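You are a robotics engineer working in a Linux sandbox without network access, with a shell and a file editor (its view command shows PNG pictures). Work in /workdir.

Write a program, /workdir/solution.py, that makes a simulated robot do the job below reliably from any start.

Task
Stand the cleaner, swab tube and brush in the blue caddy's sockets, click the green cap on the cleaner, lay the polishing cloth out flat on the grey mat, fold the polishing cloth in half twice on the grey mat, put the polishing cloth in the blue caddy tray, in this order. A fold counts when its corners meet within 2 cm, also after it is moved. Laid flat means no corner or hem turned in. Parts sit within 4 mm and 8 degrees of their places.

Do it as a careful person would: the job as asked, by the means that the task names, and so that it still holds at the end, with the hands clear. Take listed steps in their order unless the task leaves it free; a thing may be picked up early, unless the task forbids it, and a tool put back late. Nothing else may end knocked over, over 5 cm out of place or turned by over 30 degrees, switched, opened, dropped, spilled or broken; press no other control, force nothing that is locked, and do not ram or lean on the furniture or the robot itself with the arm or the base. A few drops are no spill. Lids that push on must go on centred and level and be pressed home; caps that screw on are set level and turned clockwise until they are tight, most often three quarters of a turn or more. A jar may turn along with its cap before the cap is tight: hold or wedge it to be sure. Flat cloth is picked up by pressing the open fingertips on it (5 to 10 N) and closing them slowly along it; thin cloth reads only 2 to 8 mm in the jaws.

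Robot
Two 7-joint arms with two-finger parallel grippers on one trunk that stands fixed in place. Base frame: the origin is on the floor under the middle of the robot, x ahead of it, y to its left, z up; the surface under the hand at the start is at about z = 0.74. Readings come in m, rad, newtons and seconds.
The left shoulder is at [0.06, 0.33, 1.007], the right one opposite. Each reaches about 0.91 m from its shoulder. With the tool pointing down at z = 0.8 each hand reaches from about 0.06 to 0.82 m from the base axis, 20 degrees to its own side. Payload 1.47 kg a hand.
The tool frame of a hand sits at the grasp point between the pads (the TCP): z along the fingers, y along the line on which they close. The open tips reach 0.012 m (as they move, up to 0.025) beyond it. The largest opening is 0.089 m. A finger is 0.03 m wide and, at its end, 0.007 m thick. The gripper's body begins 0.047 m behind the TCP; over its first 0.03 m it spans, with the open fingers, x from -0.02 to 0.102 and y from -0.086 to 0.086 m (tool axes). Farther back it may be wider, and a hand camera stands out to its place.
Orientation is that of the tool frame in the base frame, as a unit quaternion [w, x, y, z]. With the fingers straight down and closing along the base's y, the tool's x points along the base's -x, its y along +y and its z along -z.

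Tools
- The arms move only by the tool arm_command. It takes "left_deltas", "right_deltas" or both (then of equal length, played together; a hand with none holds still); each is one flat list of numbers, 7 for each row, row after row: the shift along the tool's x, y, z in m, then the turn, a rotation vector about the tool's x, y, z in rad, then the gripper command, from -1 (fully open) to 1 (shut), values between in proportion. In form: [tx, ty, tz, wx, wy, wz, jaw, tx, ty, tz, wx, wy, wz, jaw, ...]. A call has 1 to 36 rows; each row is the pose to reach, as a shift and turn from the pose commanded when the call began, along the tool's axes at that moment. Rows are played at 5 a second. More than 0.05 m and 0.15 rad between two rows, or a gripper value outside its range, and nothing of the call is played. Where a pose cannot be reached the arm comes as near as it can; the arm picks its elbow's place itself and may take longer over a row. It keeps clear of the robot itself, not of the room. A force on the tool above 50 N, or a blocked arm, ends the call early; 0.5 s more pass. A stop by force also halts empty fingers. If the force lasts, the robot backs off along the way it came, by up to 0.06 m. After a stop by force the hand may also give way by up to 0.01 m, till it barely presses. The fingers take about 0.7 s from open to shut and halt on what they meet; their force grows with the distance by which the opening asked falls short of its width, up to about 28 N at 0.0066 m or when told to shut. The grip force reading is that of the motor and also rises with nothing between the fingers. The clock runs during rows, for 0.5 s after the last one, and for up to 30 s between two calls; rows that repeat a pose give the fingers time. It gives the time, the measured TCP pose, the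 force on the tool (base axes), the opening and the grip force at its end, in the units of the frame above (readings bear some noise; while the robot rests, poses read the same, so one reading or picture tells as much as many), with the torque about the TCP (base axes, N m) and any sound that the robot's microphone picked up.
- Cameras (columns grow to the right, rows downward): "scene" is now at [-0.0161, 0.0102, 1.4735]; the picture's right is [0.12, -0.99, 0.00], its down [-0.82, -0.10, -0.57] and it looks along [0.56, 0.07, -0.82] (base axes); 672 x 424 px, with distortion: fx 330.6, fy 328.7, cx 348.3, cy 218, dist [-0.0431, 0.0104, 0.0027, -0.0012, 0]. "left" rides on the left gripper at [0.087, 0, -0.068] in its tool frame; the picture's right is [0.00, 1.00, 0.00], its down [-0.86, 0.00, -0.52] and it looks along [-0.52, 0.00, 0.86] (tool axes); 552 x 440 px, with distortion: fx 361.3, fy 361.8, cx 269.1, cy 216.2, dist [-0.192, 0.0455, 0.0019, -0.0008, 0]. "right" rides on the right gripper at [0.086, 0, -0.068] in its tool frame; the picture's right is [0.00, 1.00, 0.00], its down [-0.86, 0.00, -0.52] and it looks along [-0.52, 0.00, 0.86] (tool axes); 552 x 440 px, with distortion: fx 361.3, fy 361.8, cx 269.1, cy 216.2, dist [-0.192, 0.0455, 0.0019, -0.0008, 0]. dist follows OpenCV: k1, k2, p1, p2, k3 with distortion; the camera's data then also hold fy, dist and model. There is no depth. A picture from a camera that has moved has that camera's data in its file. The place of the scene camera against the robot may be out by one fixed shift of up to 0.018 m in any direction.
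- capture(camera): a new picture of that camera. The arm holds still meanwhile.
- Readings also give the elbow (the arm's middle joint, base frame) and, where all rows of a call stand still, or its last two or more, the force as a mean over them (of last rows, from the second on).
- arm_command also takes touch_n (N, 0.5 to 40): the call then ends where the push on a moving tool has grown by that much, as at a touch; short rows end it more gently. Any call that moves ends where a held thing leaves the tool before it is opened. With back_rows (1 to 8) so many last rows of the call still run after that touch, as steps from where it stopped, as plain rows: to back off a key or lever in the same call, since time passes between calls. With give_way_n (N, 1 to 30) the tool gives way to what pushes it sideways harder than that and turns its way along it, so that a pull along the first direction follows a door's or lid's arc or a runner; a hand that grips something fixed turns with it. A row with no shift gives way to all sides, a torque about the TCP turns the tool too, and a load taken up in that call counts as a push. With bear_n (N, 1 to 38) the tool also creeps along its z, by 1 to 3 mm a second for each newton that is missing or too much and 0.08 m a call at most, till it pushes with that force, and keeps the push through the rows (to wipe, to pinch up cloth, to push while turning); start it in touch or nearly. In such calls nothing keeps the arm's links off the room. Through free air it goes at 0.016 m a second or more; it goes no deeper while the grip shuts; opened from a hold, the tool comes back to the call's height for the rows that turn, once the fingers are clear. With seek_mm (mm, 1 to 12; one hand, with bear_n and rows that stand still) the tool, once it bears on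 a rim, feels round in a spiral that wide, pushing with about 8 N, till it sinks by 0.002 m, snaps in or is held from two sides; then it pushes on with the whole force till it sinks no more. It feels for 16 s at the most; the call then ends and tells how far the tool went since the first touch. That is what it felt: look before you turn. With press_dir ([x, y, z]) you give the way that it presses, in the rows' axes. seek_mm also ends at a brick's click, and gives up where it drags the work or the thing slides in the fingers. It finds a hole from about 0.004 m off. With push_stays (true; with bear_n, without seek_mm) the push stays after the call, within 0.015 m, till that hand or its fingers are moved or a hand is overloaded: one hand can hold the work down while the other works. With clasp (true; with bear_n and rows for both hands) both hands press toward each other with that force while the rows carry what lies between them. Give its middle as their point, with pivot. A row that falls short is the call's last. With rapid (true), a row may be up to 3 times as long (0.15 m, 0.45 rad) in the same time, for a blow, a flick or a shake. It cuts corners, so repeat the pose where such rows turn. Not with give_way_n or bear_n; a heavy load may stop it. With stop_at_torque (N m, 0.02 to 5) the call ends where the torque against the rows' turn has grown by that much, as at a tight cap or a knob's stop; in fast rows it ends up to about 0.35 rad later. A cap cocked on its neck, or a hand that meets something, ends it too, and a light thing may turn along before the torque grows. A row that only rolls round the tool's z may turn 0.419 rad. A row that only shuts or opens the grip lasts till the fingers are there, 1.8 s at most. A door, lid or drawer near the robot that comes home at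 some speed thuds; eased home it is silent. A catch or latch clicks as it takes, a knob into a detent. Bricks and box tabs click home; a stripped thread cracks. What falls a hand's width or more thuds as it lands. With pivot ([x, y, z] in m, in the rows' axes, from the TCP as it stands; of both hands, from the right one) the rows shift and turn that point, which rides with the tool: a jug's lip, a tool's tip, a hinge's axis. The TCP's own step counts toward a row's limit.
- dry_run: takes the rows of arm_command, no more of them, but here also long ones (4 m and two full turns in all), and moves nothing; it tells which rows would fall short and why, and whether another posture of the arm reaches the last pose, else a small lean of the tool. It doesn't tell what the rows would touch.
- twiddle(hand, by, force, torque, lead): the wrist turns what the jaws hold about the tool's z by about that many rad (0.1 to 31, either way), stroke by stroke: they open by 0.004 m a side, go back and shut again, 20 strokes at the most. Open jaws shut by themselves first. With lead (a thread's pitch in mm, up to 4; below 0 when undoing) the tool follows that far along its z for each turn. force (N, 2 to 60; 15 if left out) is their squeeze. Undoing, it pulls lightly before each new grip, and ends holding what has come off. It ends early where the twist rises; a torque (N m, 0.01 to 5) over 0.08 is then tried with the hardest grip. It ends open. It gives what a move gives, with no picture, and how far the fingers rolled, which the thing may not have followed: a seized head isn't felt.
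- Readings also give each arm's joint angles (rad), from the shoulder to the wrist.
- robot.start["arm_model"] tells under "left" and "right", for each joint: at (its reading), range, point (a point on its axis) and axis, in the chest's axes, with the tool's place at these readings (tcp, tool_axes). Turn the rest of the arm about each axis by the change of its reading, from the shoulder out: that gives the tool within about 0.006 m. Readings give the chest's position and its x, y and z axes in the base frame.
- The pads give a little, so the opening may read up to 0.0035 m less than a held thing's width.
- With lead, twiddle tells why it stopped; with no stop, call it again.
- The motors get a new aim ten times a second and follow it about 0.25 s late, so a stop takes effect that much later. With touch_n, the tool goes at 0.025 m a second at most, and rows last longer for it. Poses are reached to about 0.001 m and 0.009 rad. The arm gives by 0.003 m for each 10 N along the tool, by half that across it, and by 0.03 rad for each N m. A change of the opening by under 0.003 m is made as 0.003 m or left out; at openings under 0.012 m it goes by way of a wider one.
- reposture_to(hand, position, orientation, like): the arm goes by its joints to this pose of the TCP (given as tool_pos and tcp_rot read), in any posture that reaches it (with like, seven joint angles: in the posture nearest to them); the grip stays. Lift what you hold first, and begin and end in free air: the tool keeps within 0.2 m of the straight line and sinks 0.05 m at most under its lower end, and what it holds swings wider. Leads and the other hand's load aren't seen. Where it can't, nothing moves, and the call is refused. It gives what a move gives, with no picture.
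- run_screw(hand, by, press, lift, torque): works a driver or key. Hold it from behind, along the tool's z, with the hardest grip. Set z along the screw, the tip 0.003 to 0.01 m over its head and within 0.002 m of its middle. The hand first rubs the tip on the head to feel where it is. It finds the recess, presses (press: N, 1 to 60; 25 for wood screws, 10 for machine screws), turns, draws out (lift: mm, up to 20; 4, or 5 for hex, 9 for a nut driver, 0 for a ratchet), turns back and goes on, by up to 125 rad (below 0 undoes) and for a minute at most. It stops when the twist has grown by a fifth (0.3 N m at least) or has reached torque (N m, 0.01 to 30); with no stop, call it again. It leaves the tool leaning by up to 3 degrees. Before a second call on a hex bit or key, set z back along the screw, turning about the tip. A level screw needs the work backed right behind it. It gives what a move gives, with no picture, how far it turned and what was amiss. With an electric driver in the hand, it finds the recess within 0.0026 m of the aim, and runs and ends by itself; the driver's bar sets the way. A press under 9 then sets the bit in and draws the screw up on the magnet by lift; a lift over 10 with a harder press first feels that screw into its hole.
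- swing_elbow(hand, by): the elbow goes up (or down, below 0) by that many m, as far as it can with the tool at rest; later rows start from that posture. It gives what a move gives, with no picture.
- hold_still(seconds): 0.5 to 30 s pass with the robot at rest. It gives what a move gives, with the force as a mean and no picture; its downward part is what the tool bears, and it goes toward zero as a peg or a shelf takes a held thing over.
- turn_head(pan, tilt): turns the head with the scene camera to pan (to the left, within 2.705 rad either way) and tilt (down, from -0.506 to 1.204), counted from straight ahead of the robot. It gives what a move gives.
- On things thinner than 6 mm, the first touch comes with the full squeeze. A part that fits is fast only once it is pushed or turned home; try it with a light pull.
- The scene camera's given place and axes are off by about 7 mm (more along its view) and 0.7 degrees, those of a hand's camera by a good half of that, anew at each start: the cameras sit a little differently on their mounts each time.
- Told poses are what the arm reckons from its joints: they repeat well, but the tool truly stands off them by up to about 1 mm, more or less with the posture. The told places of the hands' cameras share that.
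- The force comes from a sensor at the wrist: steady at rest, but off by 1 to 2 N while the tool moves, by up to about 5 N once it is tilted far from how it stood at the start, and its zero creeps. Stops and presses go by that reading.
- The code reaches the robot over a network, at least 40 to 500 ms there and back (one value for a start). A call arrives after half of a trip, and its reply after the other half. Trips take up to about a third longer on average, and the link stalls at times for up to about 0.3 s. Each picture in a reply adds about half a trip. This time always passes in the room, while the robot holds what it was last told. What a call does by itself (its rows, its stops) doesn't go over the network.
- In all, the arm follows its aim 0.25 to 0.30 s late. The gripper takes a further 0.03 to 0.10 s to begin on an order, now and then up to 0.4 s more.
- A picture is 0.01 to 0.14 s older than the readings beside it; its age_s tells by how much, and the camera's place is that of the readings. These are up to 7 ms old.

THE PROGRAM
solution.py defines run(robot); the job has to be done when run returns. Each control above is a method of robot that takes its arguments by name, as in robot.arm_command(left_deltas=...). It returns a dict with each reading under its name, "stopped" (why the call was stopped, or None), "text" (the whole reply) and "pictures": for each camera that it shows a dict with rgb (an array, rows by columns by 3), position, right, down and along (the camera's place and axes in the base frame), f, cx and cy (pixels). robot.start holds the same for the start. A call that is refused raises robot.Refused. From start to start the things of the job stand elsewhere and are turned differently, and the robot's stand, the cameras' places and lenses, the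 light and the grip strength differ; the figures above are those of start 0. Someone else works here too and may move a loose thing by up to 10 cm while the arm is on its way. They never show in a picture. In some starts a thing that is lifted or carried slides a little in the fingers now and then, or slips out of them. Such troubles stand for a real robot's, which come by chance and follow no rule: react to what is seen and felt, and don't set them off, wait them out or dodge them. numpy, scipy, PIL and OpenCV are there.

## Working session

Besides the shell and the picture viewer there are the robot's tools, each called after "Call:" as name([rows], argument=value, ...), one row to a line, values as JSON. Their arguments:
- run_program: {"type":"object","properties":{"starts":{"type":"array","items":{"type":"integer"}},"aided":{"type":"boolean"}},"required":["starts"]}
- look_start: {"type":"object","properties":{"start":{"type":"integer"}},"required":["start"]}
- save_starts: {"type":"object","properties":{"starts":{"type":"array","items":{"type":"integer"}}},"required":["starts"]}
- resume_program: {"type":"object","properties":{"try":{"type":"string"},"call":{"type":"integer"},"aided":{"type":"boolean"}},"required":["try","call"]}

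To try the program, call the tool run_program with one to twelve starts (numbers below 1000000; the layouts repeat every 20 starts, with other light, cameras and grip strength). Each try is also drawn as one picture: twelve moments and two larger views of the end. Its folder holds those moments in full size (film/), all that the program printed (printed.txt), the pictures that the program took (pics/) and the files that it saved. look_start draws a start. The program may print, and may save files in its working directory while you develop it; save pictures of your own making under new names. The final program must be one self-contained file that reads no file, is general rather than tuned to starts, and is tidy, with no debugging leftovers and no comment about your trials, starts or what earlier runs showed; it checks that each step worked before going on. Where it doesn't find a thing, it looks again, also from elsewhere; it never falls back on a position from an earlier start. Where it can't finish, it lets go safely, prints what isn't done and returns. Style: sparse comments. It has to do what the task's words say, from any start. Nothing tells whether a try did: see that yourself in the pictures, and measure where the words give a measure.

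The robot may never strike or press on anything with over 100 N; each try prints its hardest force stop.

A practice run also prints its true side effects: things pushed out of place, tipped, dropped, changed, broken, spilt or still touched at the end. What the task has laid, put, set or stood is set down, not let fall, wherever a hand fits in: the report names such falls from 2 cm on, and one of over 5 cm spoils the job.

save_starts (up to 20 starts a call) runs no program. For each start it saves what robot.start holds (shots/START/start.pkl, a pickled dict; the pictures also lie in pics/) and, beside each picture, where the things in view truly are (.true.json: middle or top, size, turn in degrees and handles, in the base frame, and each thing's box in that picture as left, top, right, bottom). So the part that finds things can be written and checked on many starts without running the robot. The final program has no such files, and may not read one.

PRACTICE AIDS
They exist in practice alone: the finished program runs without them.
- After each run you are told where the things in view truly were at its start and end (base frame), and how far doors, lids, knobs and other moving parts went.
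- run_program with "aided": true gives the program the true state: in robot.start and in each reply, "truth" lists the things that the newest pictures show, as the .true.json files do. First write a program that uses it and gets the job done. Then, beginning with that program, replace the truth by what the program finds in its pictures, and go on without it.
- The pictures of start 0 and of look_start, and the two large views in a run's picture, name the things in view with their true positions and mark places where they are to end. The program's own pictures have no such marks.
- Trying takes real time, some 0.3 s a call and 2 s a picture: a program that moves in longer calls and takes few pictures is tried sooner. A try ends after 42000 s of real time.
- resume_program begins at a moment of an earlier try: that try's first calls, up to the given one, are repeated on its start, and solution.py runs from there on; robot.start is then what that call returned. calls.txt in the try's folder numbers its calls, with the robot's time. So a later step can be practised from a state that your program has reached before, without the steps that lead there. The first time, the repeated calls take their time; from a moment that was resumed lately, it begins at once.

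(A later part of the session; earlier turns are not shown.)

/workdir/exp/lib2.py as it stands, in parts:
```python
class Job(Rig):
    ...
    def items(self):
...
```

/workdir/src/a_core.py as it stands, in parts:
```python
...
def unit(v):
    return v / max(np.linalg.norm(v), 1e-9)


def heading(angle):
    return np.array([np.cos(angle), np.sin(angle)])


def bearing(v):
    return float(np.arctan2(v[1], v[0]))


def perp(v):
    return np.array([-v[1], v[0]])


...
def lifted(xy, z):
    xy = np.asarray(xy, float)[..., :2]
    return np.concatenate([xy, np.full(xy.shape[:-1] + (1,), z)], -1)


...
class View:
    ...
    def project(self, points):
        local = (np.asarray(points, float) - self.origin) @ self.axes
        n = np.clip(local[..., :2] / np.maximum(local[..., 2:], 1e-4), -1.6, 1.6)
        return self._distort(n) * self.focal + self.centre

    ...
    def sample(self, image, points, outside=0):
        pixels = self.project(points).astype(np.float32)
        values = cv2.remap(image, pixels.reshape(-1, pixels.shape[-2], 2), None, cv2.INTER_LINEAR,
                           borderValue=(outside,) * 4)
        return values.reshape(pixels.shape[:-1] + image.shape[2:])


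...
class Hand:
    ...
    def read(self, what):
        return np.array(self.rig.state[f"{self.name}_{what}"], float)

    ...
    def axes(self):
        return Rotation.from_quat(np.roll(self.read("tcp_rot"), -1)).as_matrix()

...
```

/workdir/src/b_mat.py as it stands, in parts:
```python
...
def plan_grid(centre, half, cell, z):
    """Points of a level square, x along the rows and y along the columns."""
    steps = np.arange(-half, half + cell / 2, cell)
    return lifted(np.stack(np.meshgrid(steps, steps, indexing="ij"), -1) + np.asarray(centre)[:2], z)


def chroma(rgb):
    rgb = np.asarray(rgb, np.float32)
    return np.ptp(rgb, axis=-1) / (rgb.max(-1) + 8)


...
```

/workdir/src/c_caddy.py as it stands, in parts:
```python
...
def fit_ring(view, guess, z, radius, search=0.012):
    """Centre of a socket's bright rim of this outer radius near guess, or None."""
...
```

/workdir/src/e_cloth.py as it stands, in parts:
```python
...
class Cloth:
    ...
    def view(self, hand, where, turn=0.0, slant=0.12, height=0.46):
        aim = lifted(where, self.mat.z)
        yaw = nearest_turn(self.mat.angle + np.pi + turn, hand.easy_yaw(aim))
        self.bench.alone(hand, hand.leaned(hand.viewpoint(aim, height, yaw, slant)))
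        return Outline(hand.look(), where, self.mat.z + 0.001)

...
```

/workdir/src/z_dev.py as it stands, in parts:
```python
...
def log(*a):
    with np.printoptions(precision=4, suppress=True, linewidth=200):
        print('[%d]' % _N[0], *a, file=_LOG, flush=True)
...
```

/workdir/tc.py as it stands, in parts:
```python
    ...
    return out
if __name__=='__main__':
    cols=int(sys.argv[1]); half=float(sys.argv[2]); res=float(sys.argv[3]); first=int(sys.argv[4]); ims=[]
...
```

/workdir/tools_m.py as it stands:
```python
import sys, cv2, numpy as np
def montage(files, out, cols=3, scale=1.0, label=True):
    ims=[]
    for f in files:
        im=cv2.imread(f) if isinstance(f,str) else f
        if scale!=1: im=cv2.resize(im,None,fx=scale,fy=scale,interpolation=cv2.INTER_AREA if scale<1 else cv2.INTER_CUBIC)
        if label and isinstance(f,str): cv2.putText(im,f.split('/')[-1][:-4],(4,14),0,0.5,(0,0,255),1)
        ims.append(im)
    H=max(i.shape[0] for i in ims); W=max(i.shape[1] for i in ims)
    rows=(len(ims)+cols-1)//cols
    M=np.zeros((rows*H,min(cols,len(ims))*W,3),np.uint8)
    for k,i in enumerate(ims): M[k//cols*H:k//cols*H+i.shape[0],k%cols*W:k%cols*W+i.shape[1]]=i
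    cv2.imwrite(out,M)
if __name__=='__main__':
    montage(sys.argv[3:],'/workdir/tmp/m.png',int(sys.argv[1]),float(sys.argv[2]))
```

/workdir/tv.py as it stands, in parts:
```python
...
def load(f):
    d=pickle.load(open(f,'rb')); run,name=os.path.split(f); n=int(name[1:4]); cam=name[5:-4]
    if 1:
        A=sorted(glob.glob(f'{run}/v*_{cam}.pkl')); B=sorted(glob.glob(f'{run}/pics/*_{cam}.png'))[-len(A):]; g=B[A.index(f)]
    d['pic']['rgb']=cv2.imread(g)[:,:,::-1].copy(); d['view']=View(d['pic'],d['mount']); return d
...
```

```bash
cd /workdir && grep -n "left the tool" runs/0*/log.txt | cut -c1-150; grep -n -v "pic " runs/007_start8/log.txt | sed -n 14,50p | cut -c1-190; sed -n 53,58p runs/019_start10/log.txt | cut -c1-200; python - <<'E'
import pickle,glob,numpy as np
for run,n in (('019_start5','screen cleaner'),('019_start10','cleaner cap'),('007_start8','dust brush'),('007_start8','cleaner cap'),('019_start6','cleaner cap')):
    print(run,n,[ (f[-13:-10],pickle.load(open(f,'rb'))['truth'].get(n,{}).get('centre'),pickle.load(open(f,'rb'))['truth'].get(n,{}).get('tilt')) for f in sorted(glob.glob(f'runs/{run}/v0[2-6]*_right.pkl'))])
E
```

```text
runs/005_start0/log.txt:25:[22]   . l t74 r431 [0.525 0.113 0.87  1.523 0.001 0.001 0.   ] w 0.0 F [ 0.   0.4 -0.5]  stopped in row 4 (left hand): the
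runs/007_start2/log.txt:183:[130]   . l t314 r1534 [ 0.559  0.245  0.794  4.436 -0.003  0.     0.   ] w 0.0 F [-0.4  0.  -0.1]  stopped in row 3 (left
runs/019_start10/log.txt:59:[54]   . r t103 r262 [ 0.351 -0.261  0.826 -3.108 -0.002  0.002  0.   ] w 0.0 F [0.5 0.6 0.2]  stopped in row 2 (right han
runs/019_start10/log.txt:263:[168]   . l t478 r3391 [ 0.422  0.04   0.795  0.066  0.    -0.002  0.036] w 0.0357 F [-0.3  0.3 -0.3]  stopped in row 2 (
runs/019_start10/log.txt:264:[168]   . r t478 r3391 [ 0.668 -0.145  0.805 -2.22  -0.002  0.004  0.   ] w 0.0 F [-0.1  0.4  0.3]  stopped in row 2 (lef
runs/019_start11/log.txt:236:[163]   . l t462 r3624 [ 0.621  0.303  0.769  3.322 -0.     0.004  0.   ] w 0.004 F [ 1.  -0.1  0.5]  stopped in row 18 (
runs/019_start11/log.txt:237:[163]   . r t462 r3624 [ 0.621 -0.042  0.768 -3.423 -0.002  0.     0.   ] w 0.0 F [ 0.3  0.4 -0.1]  stopped in row 18 (ri
runs/019_start11/log.txt:238:[163] STOP stopped in row 18 (right hand): the held thing left the tool; the commanded pose is now the measured one
runs/019_start5/log.txt:26:[24]   . r t47 r112 [ 0.326 -0.28   0.913 -4.353  0.005  0.004  0.   ] w 0.0 F [0.1 0.1 0. ]  stopped in row 4 (right hand)
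runs/019_start5/log.txt:178:[130]   . r t361 r2857 [ 0.402  0.08   0.791 -4.892 -0.    -0.003  0.   ] w 0.0 F [ 0.1  0.4 -0.4]  stopped in row 3 (righ
21:[19]   . r t43 r87 [ 0.495  0.075  0.981 -3.777  0.347 -0.26   0.089] w 0.0888 F [ 0.2  0.2 -0.2]   
23:[21]   . r t47 r93 [ 0.534  0.016  0.784 -2.507 -0.001  0.004  0.   ] w 0.0 F [0.2 0.3 0.3]   
24:[22]   . r t49 r97 [ 0.535  0.015  0.765 -2.511 -0.003  0.003  0.   ] w 0.0 F [-0.3  0.1  0.4] {'touch_n': 3} stopped in row 9 (right hand): the force on the tool changed by as much as wa
25:[22] TOUCH 0.7403202448760927
26:[23]   . r t53 r103 [ 0.378 -0.314  1.02  -2.706  0.001 -0.004  0.089] w 0.0888 F [ 0.3  0.6 -0.1]   
27:[23] MAT [0.5205 0.0396] 0.741139286283983 0.0035961221994173544 [ 0.0035  0.0029  0.0013 -0.0066  0.0056 -0.0015] [-0.0009  0.0024 -0.0059 -0.0022  0.0069 -0.0059]
28:[24]   . r t56 r109 [ 0.36  -0.214  0.89  -2.174  0.     0.     0.059] w 0.0592 F [ 0.1  0.8 -0.6]   
30:[26]   . r t58 r113 [ 0.361 -0.214  0.803 -2.17   0.001 -0.002  0.059] w 0.0592 F [-0.6  0.7 -0.5]   
31:[27]   . r t60 r117 [ 0.361 -0.214  0.803 -2.17   0.004 -0.003  0.   ] w 0.034 F [0.  0.2 0.1]   
32:[28]   . r t64 r125 [ 0.653 -0.199  0.84  -3.146  0.     0.006  0.   ] w 0.034 F [ 0.2  0.4 -1.1]   
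33:[29]   . r t65 r128 [ 0.653 -0.199  0.84  -3.138  0.    -0.004  0.   ] w 0.034 F [-0.2 -0.1 -0.3]   
34:[30]   . r t68 r133 [ 0.653 -0.199  0.807 -3.146  0.     0.006  0.   ] w 0.034 F [-0.1  0.1  0. ] {'touch_n': 4} stopped in row 10 (right hand): the force on the tool changed by as much a
35:[30] SEAT screen cleaner 0.0040000000000000036
36:[31]   . r t70 r136 [ 0.653 -0.199  0.807 -3.146  0.     0.004  0.046] w 0.0456 F [-0.2  0.2  0. ]   
37:[32]   . r t71 r139 [ 0.652 -0.199  0.9   -3.146  0.     0.004  0.046] w 0.0456 F [-0.4  0.6 -0.3]   
38:[33]   . r t74 r145 [ 0.371 -0.386  0.891 -4.718  0.003 -0.     0.053] w 0.0517 F [-0.3  0.  -0.7]   
40:[35]   . r t76 r149 [ 0.37  -0.387  0.8   -4.715 -0.007 -0.001  0.053] w 0.0517 F [-0.6  0.   0. ]   
41:[36]   . r t79 r154 [ 0.37  -0.387  0.8   -4.715 -0.006  0.     0.   ] w 0.0279 F [-0.5  0.4  0. ]   
42:[37]   . r t83 r164 [ 0.653 -0.268  0.839 -4.715 -0.004 -0.004  0.   ] w 0.0279 F [-0.5  0.4 -0.3]   
43:[38]   . r t84 r167 [ 0.653 -0.267  0.838 -4.715  0.006  0.003  0.   ] w 0.0279 F [ 0.   0.2 -1. ]   
44:[39]   . r t86 r172 [ 0.653 -0.267  0.829 -4.714  0.006  0.003  0.   ] w 0.0279 F [-0.9  0.2  0.6] {'touch_n': 4} stopped in row 5 (right hand): the force on the tool changed by as much a
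45:[39] SEAT swab tube 0.028800000000000048
46:[40]   . r t99 r205 [ 0.647 -0.259  0.804 -4.711 -0.001 -0.004  0.   ] w 0.0279 F [-6.1 -4.5 11. ] {'bear_n': 10, 'seek_mm': 4}  
47:[40] SEEK 0.0037000000000000366 [0.1223 0.0062] "w: [0.26, -0.2481, 1.2111]\nright joints allow a turn about the tool's z of: [1.92, -5.236]\nthe right tool went since the first touch: [-
48:[41]   . r t101 r209 [ 0.647 -0.259  0.804 -4.711  0.    -0.003  0.04 ] w 0.0397 F [-0.4  0.3 -0.4]   
49:[42]   . r t103 r213 [ 0.648 -0.254  0.893 -4.701  0.004  0.004  0.04 ] w 0.0397 F [-0.4  0.7 -0.1]   
50:[43]   . r t105 r216 [ 0.39  -0.314  0.891 -3.997  0.002 -0.001  0.048] w 0.0468 F [-0.4  0.   0. ]   
52:[45]   . r t107 r221 [ 0.391 -0.314  0.8   -3.993 -0.005 -0.002  0.048] w 0.0468 F [-0.4  0.2 -0.4]   
53:[46]   . r t109 r224 [ 0.391 -0.314  0.8   -3.993 -0.003 -0.003  0.   ] w 0.0216 F [-0.4  0.1 -0.5]   
54:[47]   . r t113 r232 [ 0.653 -0.329  0.838 -4.712 -0.001  0.001  0.   ] w 0.0216 F [-0.2  0.2 -0.7]   
55:[48]   . r t114 r235 [ 0.652 -0.329  0.838 -4.712 -0.001  0.001  0.   ] w 0.0216 F [-0.2  0.2 -0.6]   
56:[49]   . r t115 r238 [ 0.654 -0.33   0.832 -4.712 -0.001  0.001  0.   ] w 0.0216 F [-0.4  0.2 -0.2] {'touch_n': 4} stopped in row 4 (right hand): the force on the tool changed by as much 
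57:[49] SEAT dust brush 0.03200000000000003
58:[50]   . r t132 r286 [ 0.653 -0.331  0.832 -4.697  0.011 -0.006  0.   ] w 0.0216 F [-1.1 -1.3  8.4] {'bear_n': 10, 'seek_mm': 4}  
59:[50] SEEK 0.031200000000000006 [ 0.1283 -0.0656] "[0.2579, -0.274, 1.2218]\nright joints allow a turn about the tool's z of: [1.92, -5.061]\nthe right tool went since the first touch: [-0
60:[51]   . r t134 r291 [ 0.653 -0.331  0.832 -4.697  0.011 -0.006  0.035] w 0.0344 F [-0.2  0.1 -0.1]   
61:[52]   . r t136 r294 [ 0.651 -0.329  0.894 -4.715  0.003 -0.003  0.035] w 0.0344 F [-0.5 -0.3 -0.7]   
[48]   . r t89 r225 [ 0.652 -0.429  0.803 -4.712  0.    -0.003  0.035] w 0.0345 F [ 0.6  0.4 -0.1]   
[49]   . r t90 r229 [ 0.652 -0.429  0.9   -4.712  0.    -0.006  0.035] w 0.0345 F [ 0.4  0.1 -0.3]   
[50]   . r t94 r235 [ 0.35  -0.26   0.891 -3.102 -0.     0.006  0.054] w 0.0524 F [ 0.2  0.4 -0.3]   
[51]   pic right [[0.439, 0.134, 0.741], [0.491, 0.079, 0.754], [0.604, 0.237, 0.741], [0.433, 0.211, 0.741]] 0.28 0.801
[52]   . r t96 r240 [ 0.352 -0.26   0.774 -3.108 -0.004  0.006  0.054] w 0.0559 F [0.8 1.5 3.5]   
[53]   . r t102 r259 [ 0.352 -0.26   0.773 -3.106 -0.004 -0.006  0.   ] w 0.0412 F [-1.1 -0.3  6.5]   
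019_start5 screen cleaner [('021', [0.325, -0.28, 0.791], 0), ('025', [0.322, -0.281, 0.791], 0), ('031', [0.322, -0.281, 0.791], 0), ('035', [0.322, -0.281, 0.791], 0), ('041', [0.322, -0.281, 0.791], 0), ('045', [0.322, -0.281, 0.791], 0), ('052', [0.322, -0.281, 0.791], 0), ('056', [0.322, -0.281, 0.791], 0), ('064', [0.322, -0.281, 0.791], 0)]
019_start10 cleaner cap [('021', [0.351, -0.26, 0.754], 0), ('025', [0.351, -0.26, 0.754], 0), ('031', [0.351, -0.26, 0.754], 0), ('035', [0.351, -0.26, 0.754], 0), ('041', [0.351, -0.26, 0.754], 0), ('045', [0.351, -0.26, 0.754], 0), ('051', [0.351, -0.26, 0.754], 0), ('055', [0.343, -0.259, 0.754], 0), ('063', [0.343, -0.259, 0.754], 0)]
007_start8 dust brush [('020', [0.391, -0.314, 0.79], 0), ('025', [0.391, -0.314, 0.79], 0), ('034', [0.391, -0.314, 0.79], 0), ('044', [0.391, -0.314, 0.79], 0), ('054', [0.577, -0.332, 0.765], 104), ('065', [0.567, -0.338, 0.765], 104)]
007_start8 cleaner cap [('020', [0.335, -0.276, 0.754], 0), ('025', [0.335, -0.276, 0.754], 0), ('034', [0.335, -0.276, 0.754], 0), ('044', [0.335, -0.276, 0.754], 0), ('054', [0.335, -0.276, 0.754], 0), ('065', [0.68, -0.197, 0.757], 170)]
019_start6 cleaner cap [('021', [0.351, -0.198, 0.754], 0), ('025', [0.351, -0.198, 0.754], 0), ('031', [0.351, -0.198, 0.754], 0), ('035', [0.351, -0.198, 0.754], 0), ('041', [0.351, -0.198, 0.754], 0), ('045', [0.351, -0.198, 0.754], 0), ('051', [0.351, -0.198, 0.754], 0), ('055', [0.334, -0.296, 0.754], 0), ('063', [0.334, -0.296, 0.754], 0)]
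```

```bash
cd /workdir && cat > src/c_items_see.py <<'E'


# ---------------------------------------------------------------- seeing the items

class Item:
    """A round thing that stands upright. Its bands are (colour, foot z, foot radius, top z, top radius)."""

    def __init__(self, name, width, grip, bands):
        self.name, self.width, self.grip, self.bands = name, width, grip, bands
        self.height = bands[-1][3]

    def hidden(self, points, eye):
        """Which of its own points, counted from its foot, it hides from an eye."""
        path = points[:, None] + np.arange(0.002, 0.12, 0.001)[:, None] * unit(eye - points.mean(0))
        radius, z = np.linalg.norm(path[..., :2], axis=-1), path[..., 2]
        return np.any([(z > z0) & (z < z1) & (radius < np.interp(z, (z0, z1), (r0, r1)) - 0.0003)
                       for _, z0, r0, z1, r1 in self.bands], axis=(0, 2))

    def edges(self, eye):
        """Points on the edges that an eye sees, and a second point along the edge for each."""
        spokes = heading(np.linspace(0, 2 * np.pi, 36, endpoint=False)).T
        rings = {ring for band in self.bands for ring in (band[1:3], band[3:5])}
        pairs = [(lifted(r * spokes, z), lifted(r * (spokes + 0.05 * perp(spokes.T).T), z)) for z, r in rings]
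        for _, z0, r0, z1, r1 in self.bands:
            for way in (1, -1):
                side = heading(bearing(eye) + way * np.arccos(min(r0 / np.linalg.norm(eye[:2]), 1)))
                line = np.linspace(lifted(r0 * side, z0), lifted(r1 * side, z1), int((z1 - z0) / 0.003) + 2)
                pairs.append((line[:-1], line[1:]))
        points, onward = (np.concatenate(part) for part in zip(*pairs))
        seen = ~self.hidden(points, eye)
        return points[seen], onward[seen]

    def patches(self, eye):
        """For each colour, points of the surface that an eye sees."""
        spokes = heading(bearing(eye) + np.linspace(-1, 1, 5)).T
        found = []
        for colour, z0, r0, z1, r1 in self.bands:
            points = [lifted((r0 + t * (r1 - r0)) * spokes, z0 + t * (z1 - z0)) for t in (0.25, 0.5, 0.75)]
            if z1 == self.height:
                points += [lifted(k * r1 * spokes, z1) for k in (0.7, -0.7)]
            points = np.concatenate(points)
            found.append((colour, points[~self.hidden(points, eye)]))
        return [(colour, points) for colour, points in found if len(points) > 2]


CLEANER = Item("cleaner", 0.034, 0.062, [("pale", 0, 0.017, 0.068, 0.017), ("pale", 0.068, 0.017, 0.074, 0.012),
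                                         ("dark", 0.074, 0.011, 0.086, 0.011), ("pale", 0.086, 0.007, 0.102, 0.007)])
SWABS = Item("swab tube", 0.028, 0.060, [("warm", 0, 0.0135, 0.066, 0.0135), ("pale", 0.066, 0.014, 0.078, 0.014)])
BRUSH = Item("brush", 0.023, 0.060, [("warm", 0, 0.0105, 0.06, 0.0105), ("pale", 0.06, 0.009, 0.072, 0.009),
                                     ("dark", 0.072, 0.009, 0.1, 0.0115)])
CAP = Item("cap", 0.029, 0.031, [("green", 0, 0.0145, 0.029, 0.0145)])
E
cat > ti.py <<'E'
import sys,glob,pickle
from tv import *
for f in ('b_mat','c_caddy','c_items_see'): exec(open(f'/workdir/src/{f}.py').read())
ITEMS={'screen cleaner':CLEANER,'swab tube':SWABS,'dust brush':BRUSH,'cleaner cap':CAP}
def crop(d,name,foot=None,size=340,mark=True):
    v=d['view']; it=ITEMS[name]; t=d['truth'][name]
    if foot is None: foot=np.r_[t['centre'][:2],t['foot_top_z'][0]]
    P,_=it.edges(v.origin-foot); px=v.project(P+foot); c=(px.min(0)+px.max(0))/2; s=size/(1.2*np.ptp(px,axis=0).max())
    M=np.array([[s,0,size/2-s*c[0]],[0,s,size/2-s*c[1]]]); im=cv2.warpAffine(v.rgb[:,:,::-1],M,(size,size),flags=cv2.INTER_CUBIC)
    if mark:
        for p in px: cv2.circle(im,tuple(np.rint(s*(p-c)+size/2).astype(int)),1,(0,0,255),-1)
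    return im
E
python - <<'E'
from ti import *
ims=[]
for run in ('006_start1',):
  fs=sorted(glob.glob(f'runs/{run}/v*_right.pkl'))
  for name in ITEMS:
    c=[]
    for f in fs[4:]:
        d=load(f); t=d['truth'].get(name)
        if not t or d['state']['right_grip_width']<0.04: continue
        v=d['view']; foot=np.r_[t['centre'][:2],t['foot_top_z'][0]]
        if foot[2]>0.742: continue
        px=v.project(foot+[[0,0,0],[0,0,ITEMS[name].height]])
        if px.min()>20 and px[:,0].max()<530 and px[:,1].max()<400: c.append((-np.linalg.norm(px[0]-px[1]),f))
    c.sort()
    d=load(c[0][1]); ims+= [crop(d,name,mark=False),crop(d,name),crop(load(c[1][1]),name),crop(load(c[2][1]),name)]
montage(ims,'tmp/m.png',4)
E
```

```text
(no output)
```

View /workdir/tmp/m.png

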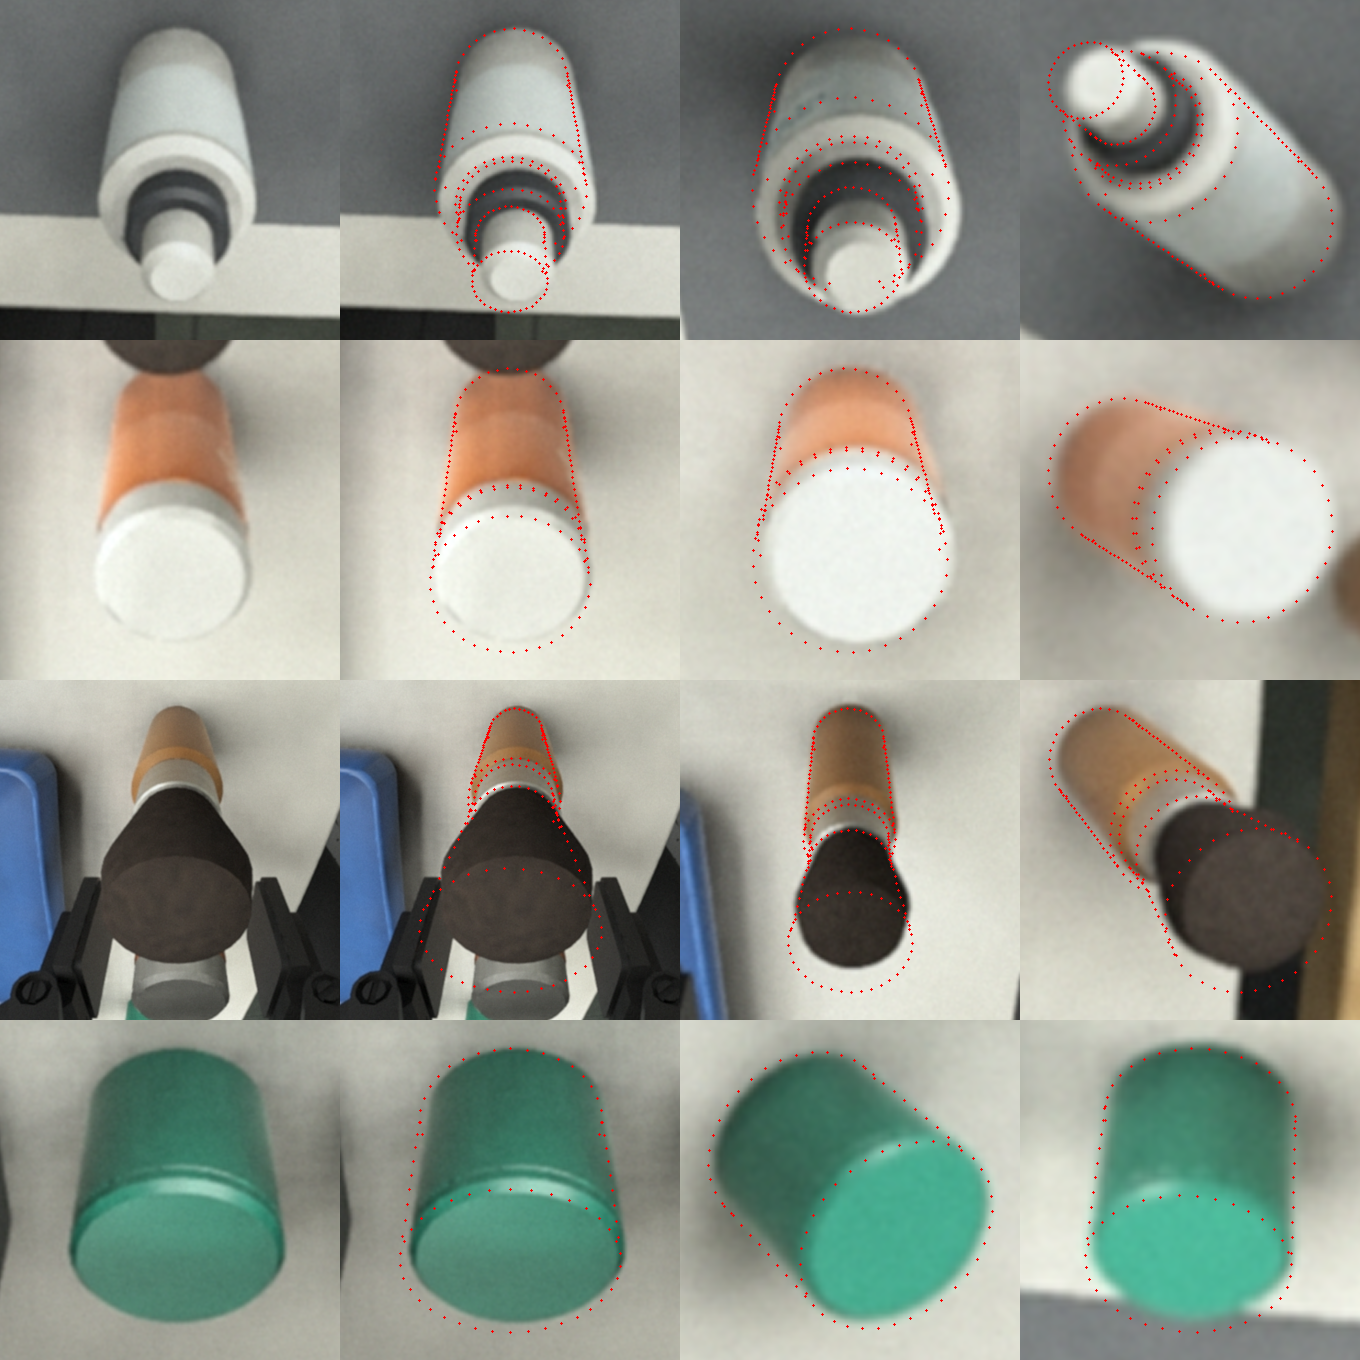

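```bash
cd /workdir && python - <<'E'
s=open('src/c_items_see.py').read()
i=s.index('CLEANER =')
s=s[:i]+'''CLEANER = Item("cleaner", 0.034, 0.062, [("pale", 0, 0.017, 0.072, 0.017), ("pale", 0.072, 0.017, 0.077, 0.013),
                                         ("dark", 0.077, 0.0105, 0.088, 0.0105), ("pale", 0.088, 0.007, 0.102, 0.0065)])
SWABS = Item("swab tube", 0.028, 0.060, [("warm", 0, 0.014, 0.064, 0.014), ("pale", 0.064, 0.0135, 0.078, 0.013)])
BRUSH = Item("brush", 0.023, 0.060, [("warm", 0, 0.011, 0.056, 0.011), ("pale", 0.061, 0.0085, 0.072, 0.0085),
                                     ("dark", 0.072, 0.008, 0.094, 0.0115), ("dark", 0.094, 0.0115, 0.1, 0.0098)])
CAP = Item("cap", 0.029, 0.031, [("green", 0, 0.0145, 0.026, 0.0145), ("green", 0.026, 0.0145, 0.029, 0.013)])


def colour_maps(rgb):
    """How well each pixel suits each of the items' colours, judged against the white of the table."""
    rgb = cv2.GaussianBlur(rgb.astype(np.float32), (0, 0), 0.8)
    plain = rgb[chroma(rgb) < 0.25]
    white = plain[plain.sum(1) >= np.percentile(plain.sum(1), 88)].mean(0)
    rgb = rgb / white
    red, green, blue = np.moveaxis(rgb, -1, 0)
    top = rgb.max(-1) + 0.03

    def ramp(value, none, full):
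        return np.clip((value - none) / (full - none), 0, 1).astype(np.float32)
    return {"pale": ramp(np.ptp(rgb, axis=-1) / top, 0.3, 0.18) * ramp(top, 0.25, 0.45),
            "dark": ramp(top, 0.5, 0.36),
            "warm": ramp((red - green) / top, 0.06, 0.14) * ramp((green - blue) / top, 0.04, 0.1),
            "green": ramp((green - red) / top, 0.18, 0.3) * ramp((green - blue) / top, 0.0, 0.07)}


def colour_match(view, item, feet):
    """For each of these places of its foot, how well the item's colours are there (0 to 1)."""
    maps = colour_maps(view.rgb)
    flat = feet.reshape(-1, 3)
    tiles = np.unique(np.rint(flat / 0.08), axis=0, return_inverse=True)[1].ravel()
    match = np.ones(len(flat))
    for tile in np.unique(tiles):
        here = flat[tiles == tile]
        for colour, points in item.patches(view.origin - here.mean(0)):
            match[tiles == tile] *= view.sample(maps[colour], here[:, None] + points).mean(1)
    return match.reshape(feet.shape[:-1])


def edge_match(view, item, feet, blur):
    """For each of these neighbouring places of its foot, how well the item's edges are there (0 to 1)."""
    middle = feet.reshape(-1, 3).mean(0)
    points, onward = item.edges(view.origin - middle)
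    along = view.project(middle + onward) - view.project(middle + points)
    across = perp(along.T).T / np.linalg.norm(along, axis=1, keepdims=True)
    image = cv2.GaussianBlur(np.log(view.rgb + np.float32(20)), (0, 0), blur)
    places = feet.reshape(-1, 1, 3) + points
    slope = sum(view.sample(np.gradient(image, axis=1 - k), places) * across[:, k, None] for k in (0, 1))
    strength = np.linalg.norm(slope, axis=-1) * blur
    return (strength / (strength + 0.08)).mean(1).reshape(feet.shape[:-1])


def find_item(views, item, centre, z, reach):
    """Where the item's foot stands at height z within reach of centre, and how sure that is (0 to 1)."""
    feet = plan_grid(centre, reach, 0.003, z)
    match = np.prod([colour_match(view, item, feet) for view in views], axis=0) ** (1 / len(views))
    peaks = np.argwhere((match == ndimage.maximum_filter(match, 7)) & (match > 0.1))
    found = [(0.0, None)]
    for peak in sorted(map(tuple, peaks), key=lambda p: -match[p])[:6]:
        foot = feet[peak]
        for half, cell, blur in ((0.009, 0.001, 1.6), (0.0014, 0.0002, 1.0)):
            near = plan_grid(foot, half, cell, z)
            edges = np.mean([edge_match(view, item, near, blur) for view in views], axis=0)
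            foot = near[np.unravel_index(np.argmax(edges), edges.shape)]
        colours = np.prod([colour_match(view, item, foot[None]) for view in views]) ** (1 / len(views))
        found.append((edges.max() * np.sqrt(colours), foot))
    return max(found, key=lambda f: f[0])[::-1]
'''
open('src/c_items_see.py','w').write(s)
E
cat > tmp/prof.py <<'E'
from ti import *
import random,copy
from multiprocessing import Pool
def data(name):
    out=[]
    for run in sorted(glob.glob('runs/006_start*')):
        c=[]
        for f in sorted(glob.glob(run+'/v*_right.pkl'))[4:]:
            d=load(f); t=d['truth'].get(name)
            if not t or d['state']['right_grip_width']<0.04: continue
            v=d['view']; foot=np.r_[t['centre'][:2],t['foot_top_z'][0]]
            if foot[2]>0.742 or t['tilt']>1: continue
            px=v.project(foot+[[0,0,0],[0,0,ITEMS[name].height]]); dist=np.linalg.norm(v.origin-foot)
            if px.min()>20 and px[:,0].max()<530 and px[:,1].max()<300 and dist<0.3: c.append((dist,v,foot))
        c.sort(key=lambda x:x[0]); out+=[x[1:] for x in c[:2]]
    return out
def work(name):
    it=ITEMS[name]; D=data(name)
    def refit():
        for i,(v,foot) in enumerate(D):
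            near=plan_grid(foot,0.002,0.0002,0.74); e=edge_match(v,it,near,1.0); D[i]=(v,near[np.unravel_index(np.argmax(e),e.shape)])
    def score(): return np.mean([edge_match(v,it,f[None],1.0)[0] for v,f in D])
    for rnd in range(3):
        refit()
        rings=sorted({r for b in it.bands for r in (b[1:3],b[3:5])})
        for ring in rings:
            for k in (0,1):
                if k==0 and ring[0] in (0,it.height): continue
                base=copy.deepcopy(it.bands); best=(-1,None,None)
                for dlt in ((-0.002,-0.001,0,0.001,0.002) if k==0 else (-0.0005,-0.00025,0,0.00025,0.0005)):
                    new=list(ring); new[k]=round(new[k]+dlt,5); new=tuple(new)
                    it.bands=[(b[0],*(new if b[1:3]==ring else b[1:3]),*(new if b[3:5]==ring else b[3:5])) for b in base]
                    s=score()
                    if s>best[0]: best=(s,it.bands,new)
                it.bands=best[1]; ring=best[2]
    return name,len(D),round(float(best[0]),3),it.bands
if __name__=='__main__':
    for r in Pool(4).map(work,list(ITEMS)): print(r)
E
nproc; time PYTHONPATH=. OMP_NUM_THREADS=1 python tmp/prof.py
```

```text
2Traceback (most recent call last):
  File "/workdir/tmp/prof.py", line 1, in <module>
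    from ti import *
  File "/workdir/ti.py", line 2, in <module>
    from tv import *
  File "/workdir/tv.py", line 3, in <module>
    from a_core import *
  File "/workdir/src/a_core.py", line 3, in <module>
    import cv2
ModuleNotFoundError: No module named 'cv2'

real	0m0.046s
user	0m0.038s
sys	0m0.008s
```

```bash
cd /workdir && echo $PYTHONPATH; time OMP_NUM_THREADS=1 PYTHONPATH=.:$PYTHONPATH python tmp/prof.py
```

```text
('screen cleaner', 16, 0.56, [('pale', 0, 0.017, 0.076, 0.01675), ('pale', 0.076, 0.01675, 0.077, 0.013), ('dark', 0.08, 0.011, 0.087, 0.01075), ('pale', 0.089, 0.007, 0.102, 0.007)])
('swab tube', 16, 0.517, [('warm', 0, 0.0135, 0.067, 0.0135), ('pale', 0.066, 0.0135, 0.078, 0.01375)])
('dust brush', 16, 0.64, [('warm', 0, 0.01025, 0.059, 0.01075), ('pale', 0.057, 0.0085, 0.076, 0.0085), ('dark', 0.075, 0.0085, 0.091, 0.0115), ('dark', 0.091, 0.0115, 0.1, 0.0098)])
('cleaner cap', 16, 0.613, [('green', 0, 0.01375, 0.027, 0.0145), ('green', 0.027, 0.0145, 0.029, 0.01425)])
real	0m48.216s
user	0m55.393s
sys	0m35.476s
```

```bash
cd /workdir && python - <<'E'
s=open('src/c_items_see.py').read()
i=s.index('CLEANER ='); j=s.index('def colour_maps')
s=s[:i]+'''CLEANER = Item("cleaner", 0.034, 0.062, [("pale", 0, 0.017, 0.075, 0.017), ("pale", 0.075, 0.017, 0.079, 0.013),
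                                         ("dark", 0.079, 0.0108, 0.088, 0.0108), ("pale", 0.088, 0.007, 0.102, 0.0066)])
SWABS = Item("swab tube", 0.028, 0.060, [("warm", 0, 0.0137, 0.066, 0.0137), ("pale", 0.066, 0.0137, 0.0775, 0.0135)])
BRUSH = Item("brush", 0.022, 0.060, [("warm", 0, 0.0104, 0.058, 0.0108), ("pale", 0.061, 0.0085, 0.075, 0.0085),
                                     ("dark", 0.075, 0.0085, 0.092, 0.0115), ("dark", 0.092, 0.0115, 0.1, 0.0098)])
CAP = Item("cap", 0.029, 0.031, [("green", 0, 0.0141, 0.027, 0.0145), ("green", 0.027, 0.0145, 0.029, 0.0136)])


'''+s[j:]
open('src/c_items_see.py','w').write(s)
E
cat > tmp/det.py <<'E'
from ti import *
import time
from multiprocessing import Pool
def work(run):
    out=[]
    fs=sorted(glob.glob(run+'/v0[0-9]*_right.pkl'))[4:]
    for f in fs[:22]:
        d=load(f)
        if d['state']['right_grip_width']<0.04: continue
        v=d['view']; mat=np.array(d['truth']['grey mat']['top'])
        for name,it in ITEMS.items():
            t=d['truth'].get(name)
            if not t: continue
            foot=np.r_[t['centre'][:2],t['foot_top_z'][0]]
            px=v.project(foot+[[0,0,0],[0,0,it.height]])
            inview=px.min()>15 and px[:,0].max()<535 and px[:,1].max()<400 and foot[2]<0.742 and ((foot-v.origin)@v.axes[:,2]>0.05)
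            t0=time.time(); p,s=find_item([v],it,mat[:2]+[-0.12,-0.28],0.74,0.24)
            out.append((f[5:-10],name,inview,s,None if p is None else (p-foot)[:2],np.linalg.norm(v.origin-foot),time.time()-t0))
    return out
if __name__=='__main__':
    R=sum(Pool(2).map(work,sorted(glob.glob('runs/006_start*'))),[]); pickle.dump(R,open('tmp/det.pkl','wb'))
    for name in ITEMS:
        r=[x for x in R if x[1]==name]
        good=[x for x in r if x[4] is not None and np.linalg.norm(x[4])<0.006]
        bad=[x for x in r if x[4] is not None and np.linalg.norm(x[4])>=0.006]
        print(name,'inview',sum(x[2] for x in r),'good',len(good),'scores',np.round(np.percentile([x[3] for x in good if x[2]],[0,10,50,100]),2),'err mm',np.round(1000*np.percentile([np.linalg.norm(x[4]) for x in good if x[2] and x[5]<0.3],[50,90,100]),1),'t',np.mean([x[6] for x in r]))
        print('  missed',[(x[0],round(x[3],2)) for x in bad if x[2]][:8],[x[0] for x in r if x[2] and x[4] is None][:5]); print('  false',sorted([(round(float(x[3]),2),x[0],int(1000*np.linalg.norm(x[4]))) for x in bad])[::-1][:6])
E
time OMP_NUM_THREADS=1 OPENBLAS_NUM_THREADS=1 python tmp/det.py
```

```text
screen cleaner inview 24 good 31 scores [0.19 0.21 0.43 0.6 ] err mm [1.8 3.8 4.1] t 0.8688190847962767
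  missed [('006_start2/v021', np.float64(0.14)), ('006_start4/v023', np.float64(0.19)), ('006_start8/v021', np.float64(0.21))] []
  false [(0.21, '006_start8/v021', 106), (0.2, '006_start1/v044', 326), (0.19, '006_start5/v061', 294), (0.19, '006_start4/v023', 40), (0.18, '006_start0/v044', 281), (0.17, '006_start8/v061', 321)]
swab tube inview 40 good 40 scores [0.3  0.4  0.51 0.7 ] err mm [1.7 3.8 5.5] t 0.5368351752941425
  missed [('006_start0/v021', np.float64(0.34)), ('006_start1/v047', np.float64(0.21)), ('006_start18/v021', np.float64(0.33)), ('006_start4/v021', np.float64(0.35)), ('006_start5/v021', np.float64(0.35)), ('006_start7/v021', np.float64(0.31)), ('006_start8/v025', np.float64(0.17))] []
  false [(0.35, '006_start5/v021', 137), (0.35, '006_start4/v021', 189), (0.34, '006_start0/v021', 53), (0.33, '006_start18/v021', 171), (0.31, '006_start7/v021', 138), (0.31, '006_start5/v061', 283)]
dust brush inview 42 good 48 scores [0.1  0.22 0.41 0.57] err mm [1.9 3.  4. ] t 0.3915469174856668
  missed [('006_start7/v021', np.float64(0.49))] []
  false [(0.49, '006_start7/v021', 6), (0.48, '006_start2/v023', 9), (0.27, '006_start7/v025', 138), (0.14, '006_start7/v023', 135), (0.11, '006_start7/v044', 145), (0.08, '006_start2/v025', 298)]
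cleaner cap inview 54 good 55 scores [0.   0.24 0.48 0.66] err mm [1.6 3.4 5.8] t 0.25396671137966953
  missed [('006_start4/v063', np.float64(0.12)), ('006_start4/v066', np.float64(0.16))] ['006_start0/v025', '006_start7/v028', '006_start8/v028']
  false [(0.45, '006_start7/v040', 7), (0.22, '006_start1/v047', 6), (0.16, '006_start4/v066', 11), (0.15, '006_start2/v066', 7), (0.12, '006_start4/v063', 25), (0.07, '006_start18/v042', 11)]
real	1m35.211s
user	2m48.612s
sys	0m18.406s
```

```bash
cd /workdir && cat > tmp/det2.py <<'E'
from ti import *
np.set_printoptions(precision=1,suppress=True,linewidth=200)
for run in sorted(glob.glob('runs/019_start*'))+sorted(glob.glob('runs/006_start*')):
    E=[];Rg=[];H=[]
    for f in sorted(glob.glob(run+'/v0[0-9]*_right.pkl'))[4:]:
        d=load(f); v=d['view']; st=d['state']; tcp=np.array(st['right_tool_pos']); ax=Rotation.from_quat(np.roll(st['right_tcp_rot'],-1)).as_matrix()
        if ax[2,2]>-0.95: continue
        for name,it in ITEMS.items():
            t=d['truth'].get(name)
            if not t: continue
            foot=np.r_[t['centre'][:2],t['foot_top_z'][0]]
            if np.linalg.norm(foot[:2]-tcp[:2])>0.01: continue
            if foot[2]<0.742 and 0.885<tcp[2]<0.895 and st['right_grip_width']>0.04:
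                p,s=find_item([v],it,foot,0.74,0.01)
                if p is not None: E.append(1000*((p-foot)@ax)[:2])
        tray=np.array(d['truth']['blue caddy tray']['top'])
        if abs(tcp[0]-tray[0]-0.11)<0.06 and tcp[2]<0.93:
            for dy,r in ((0.0665,.0222),(-0.002,.0188),(-0.0645,.0158)):
                s=tray[:2]+[0.128,dy]
                if any(np.linalg.norm(np.array(d['truth'][n]['centre'][:2])-s)<0.02 for n in ITEMS): continue
                px=v.project(lifted(s,0.772))
                if px.min()<50 or px[0]>500 or px[1]>350: continue
                c=fit_ring(v,s,0.772,r)
                if c is not None: Rg.append(1000*(np.r_[c-s,0]@ax)[:2])
    print(run[5:],'items',*E,'| rings',*Rg[:5])
E
OMP_NUM_THREADS=1 python tmp/det2.py; grep -h "SEAT" runs/019_start*/log.txt | awk '{printf "%s %.3f; ", $3, $NF}'
```

```text
019_start0 items [ 3.2 -0.2] [1.3 2.6] [1.6 2.8] [-0.2  0.8] | rings [ 2.2 -1.5] [2.  2.4]
019_start1 items [1.4 1.4] [1.3 1.2] [3.2 0.3] [0.2 1. ] | rings [1.9 0.5] [2.1 0.3]
019_start10 items [0.2 0.8] [2.  0.9] [2.4 0.5] [-1.   0.4] | rings [0.7 0.8] [ 2.7 -0.4]
019_start11 items [ 1.8 -1.6] [1.2 0.1] [ 2.4 -0.5] [-0. -1.] | rings [ 2.1 -1.7] [0.6 0.3]
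019_start18 items [-0.3 -0.4] [-2.2  0.1] [ 0.  -0.2] [-0.2 -0.4] | rings [ 1.1 -1.1] [-1.6  0.2]
019_start3 items [0.9 0. ] [0.4 0.1] [2.7 0.2] [ 0.2 -0.2] | rings [ 2.3 -1.4] [ 0.8 -0. ]
019_start4 items [0.4 0.1] [0.8 1. ] [1.8 0.1] [-1.  0.] | rings [ 0.1 -0.3] [ 1.  -0.6]
019_start5 items [-1.4  0.3] [-1.5  0.3] [-0.8 -0. ] [-2.2 -0.5] | rings [-0.3  0.2]
019_start6 items [0.1 1.4] [ 0.3 -1.4] [ 0.4 -0.8] [ 0.4 -0.6] | rings [ 1.8 -0.1] [ 0.6 -0.9]
019_start7 items [4.1 1.2] [ 2.4 -0.9] [ 1.6 -1.2] [ 2.4 -1.2] | rings [ 5.6 -3.1] [ 2.  -0.1]
019_start8 items [-0.2  1.1] [-0.2 -1. ] [1.6 0. ] [-0.6  0.6] | rings [1.4 0.1] [ 2.  -0.2]
019_start9 items [-1.4  1.5] [ 0.4 -1.4] [ 1. -1.] [-0.   1.4] | rings [0.9 2.6] [ 1.1 -2.9]
006_start0 items [ 2.4 -0.1] [0.9 2.2] [1.4 2.6] [-0.6  0.8] | rings [0.2 1. ] [ 0.4 -0.7] [ 1.9 -0.5] [1.1 0.4] [ 1.2 -0.6]
006_start1 items [1.1 1.4] [1.9 0.9] [3.  0.5] [0.2 1. ] | rings [0.9 1.3] [0.9 0.3] [1.9 0.4] [1.9 1.2] [1.9 0.8]
006_start18 items [-2.1  0.8] [-2.7  0.7] [-0.9  0.5] [0.  0.8] | rings [1.3 1.7] [0.7 3. ] [-0.2  2.9] [0.1 2.3] [-0.5  3.3]
006_start2 items [ 1.9 -0.7] [0.9 0.1] [1.8 0.9] [ 1.4 -0.8] | rings [ 2.  -1.2] [ 2.8 -3.3] [ 4.6 -3. ] [ 3.1 -2.4] [ 3.8 -3.8]
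006_start4 items [ 0.  -0.2] [0.3 0.5] [ 1.7 -0.5] [-1.4 -0.4] | rings [-0.1 -0.2] [-0.2 -0.7] [ 0.3 -0.5] [-0.2 -0.8] [-0.4 -0.5]
006_start5 items [-1.7  0.6] [-1.5  1. ] [-0.8  1.2] [-2.6 -0.3] | rings [-1.8  0.3] [-2.  -0.4] [-1.  -0.6] [-1.2 -0.2] [-1.6 -0.3]
006_start7 items [4.  0.8] [ 2.6 -1.5] [ 1.7 -1.8] [ 2.4 -2. ] | rings [ 2.5 -2.9] [ 4.1 -5. ] [ 5.9 -4.3] [ 5.  -3.9] [ 6.5 -5.4]
006_start8 items [0.  0.7] [ 0.2 -1. ] [ 1.8 -0.3] [0.  0.4] | rings [0.7 0.4] [ 0.8 -0.3] [ 2.  -0.3] [1.3 0.2] [1.4 0. ]
screen 0.028; swab 0.004; dust 0.029; cleaner 0.090; screen 0.004; swab 0.004; dust 0.004; cleaner 0.090; screen 0.004; swab 0.004; dust 0.004; cleaner 0.097; screen 0.004; swab 0.004; dust 0.029; cleaner 0.106; screen 0.005; swab 0.005; dust 0.005; cleaner 0.084; screen 0.004; swab 0.004; dust 0.004; cleaner 0.083; screen 0.028; swab 0.004; dust 0.004; cleaner 0.083; screen -0.002; swab 0.003; dust 0.016; cleaner 0.059; screen 0.004; swab 0.004; dust 0.004; cleaner 0.081; screen 0.004; swab 0.004; dust 0.004; cleaner 0.083; screen 0.004; swab 0.004; dust 0.004; cleaner 0.090; screen 0.031; swab 0.005; dust 0.005; cleaner 0.084; 
```

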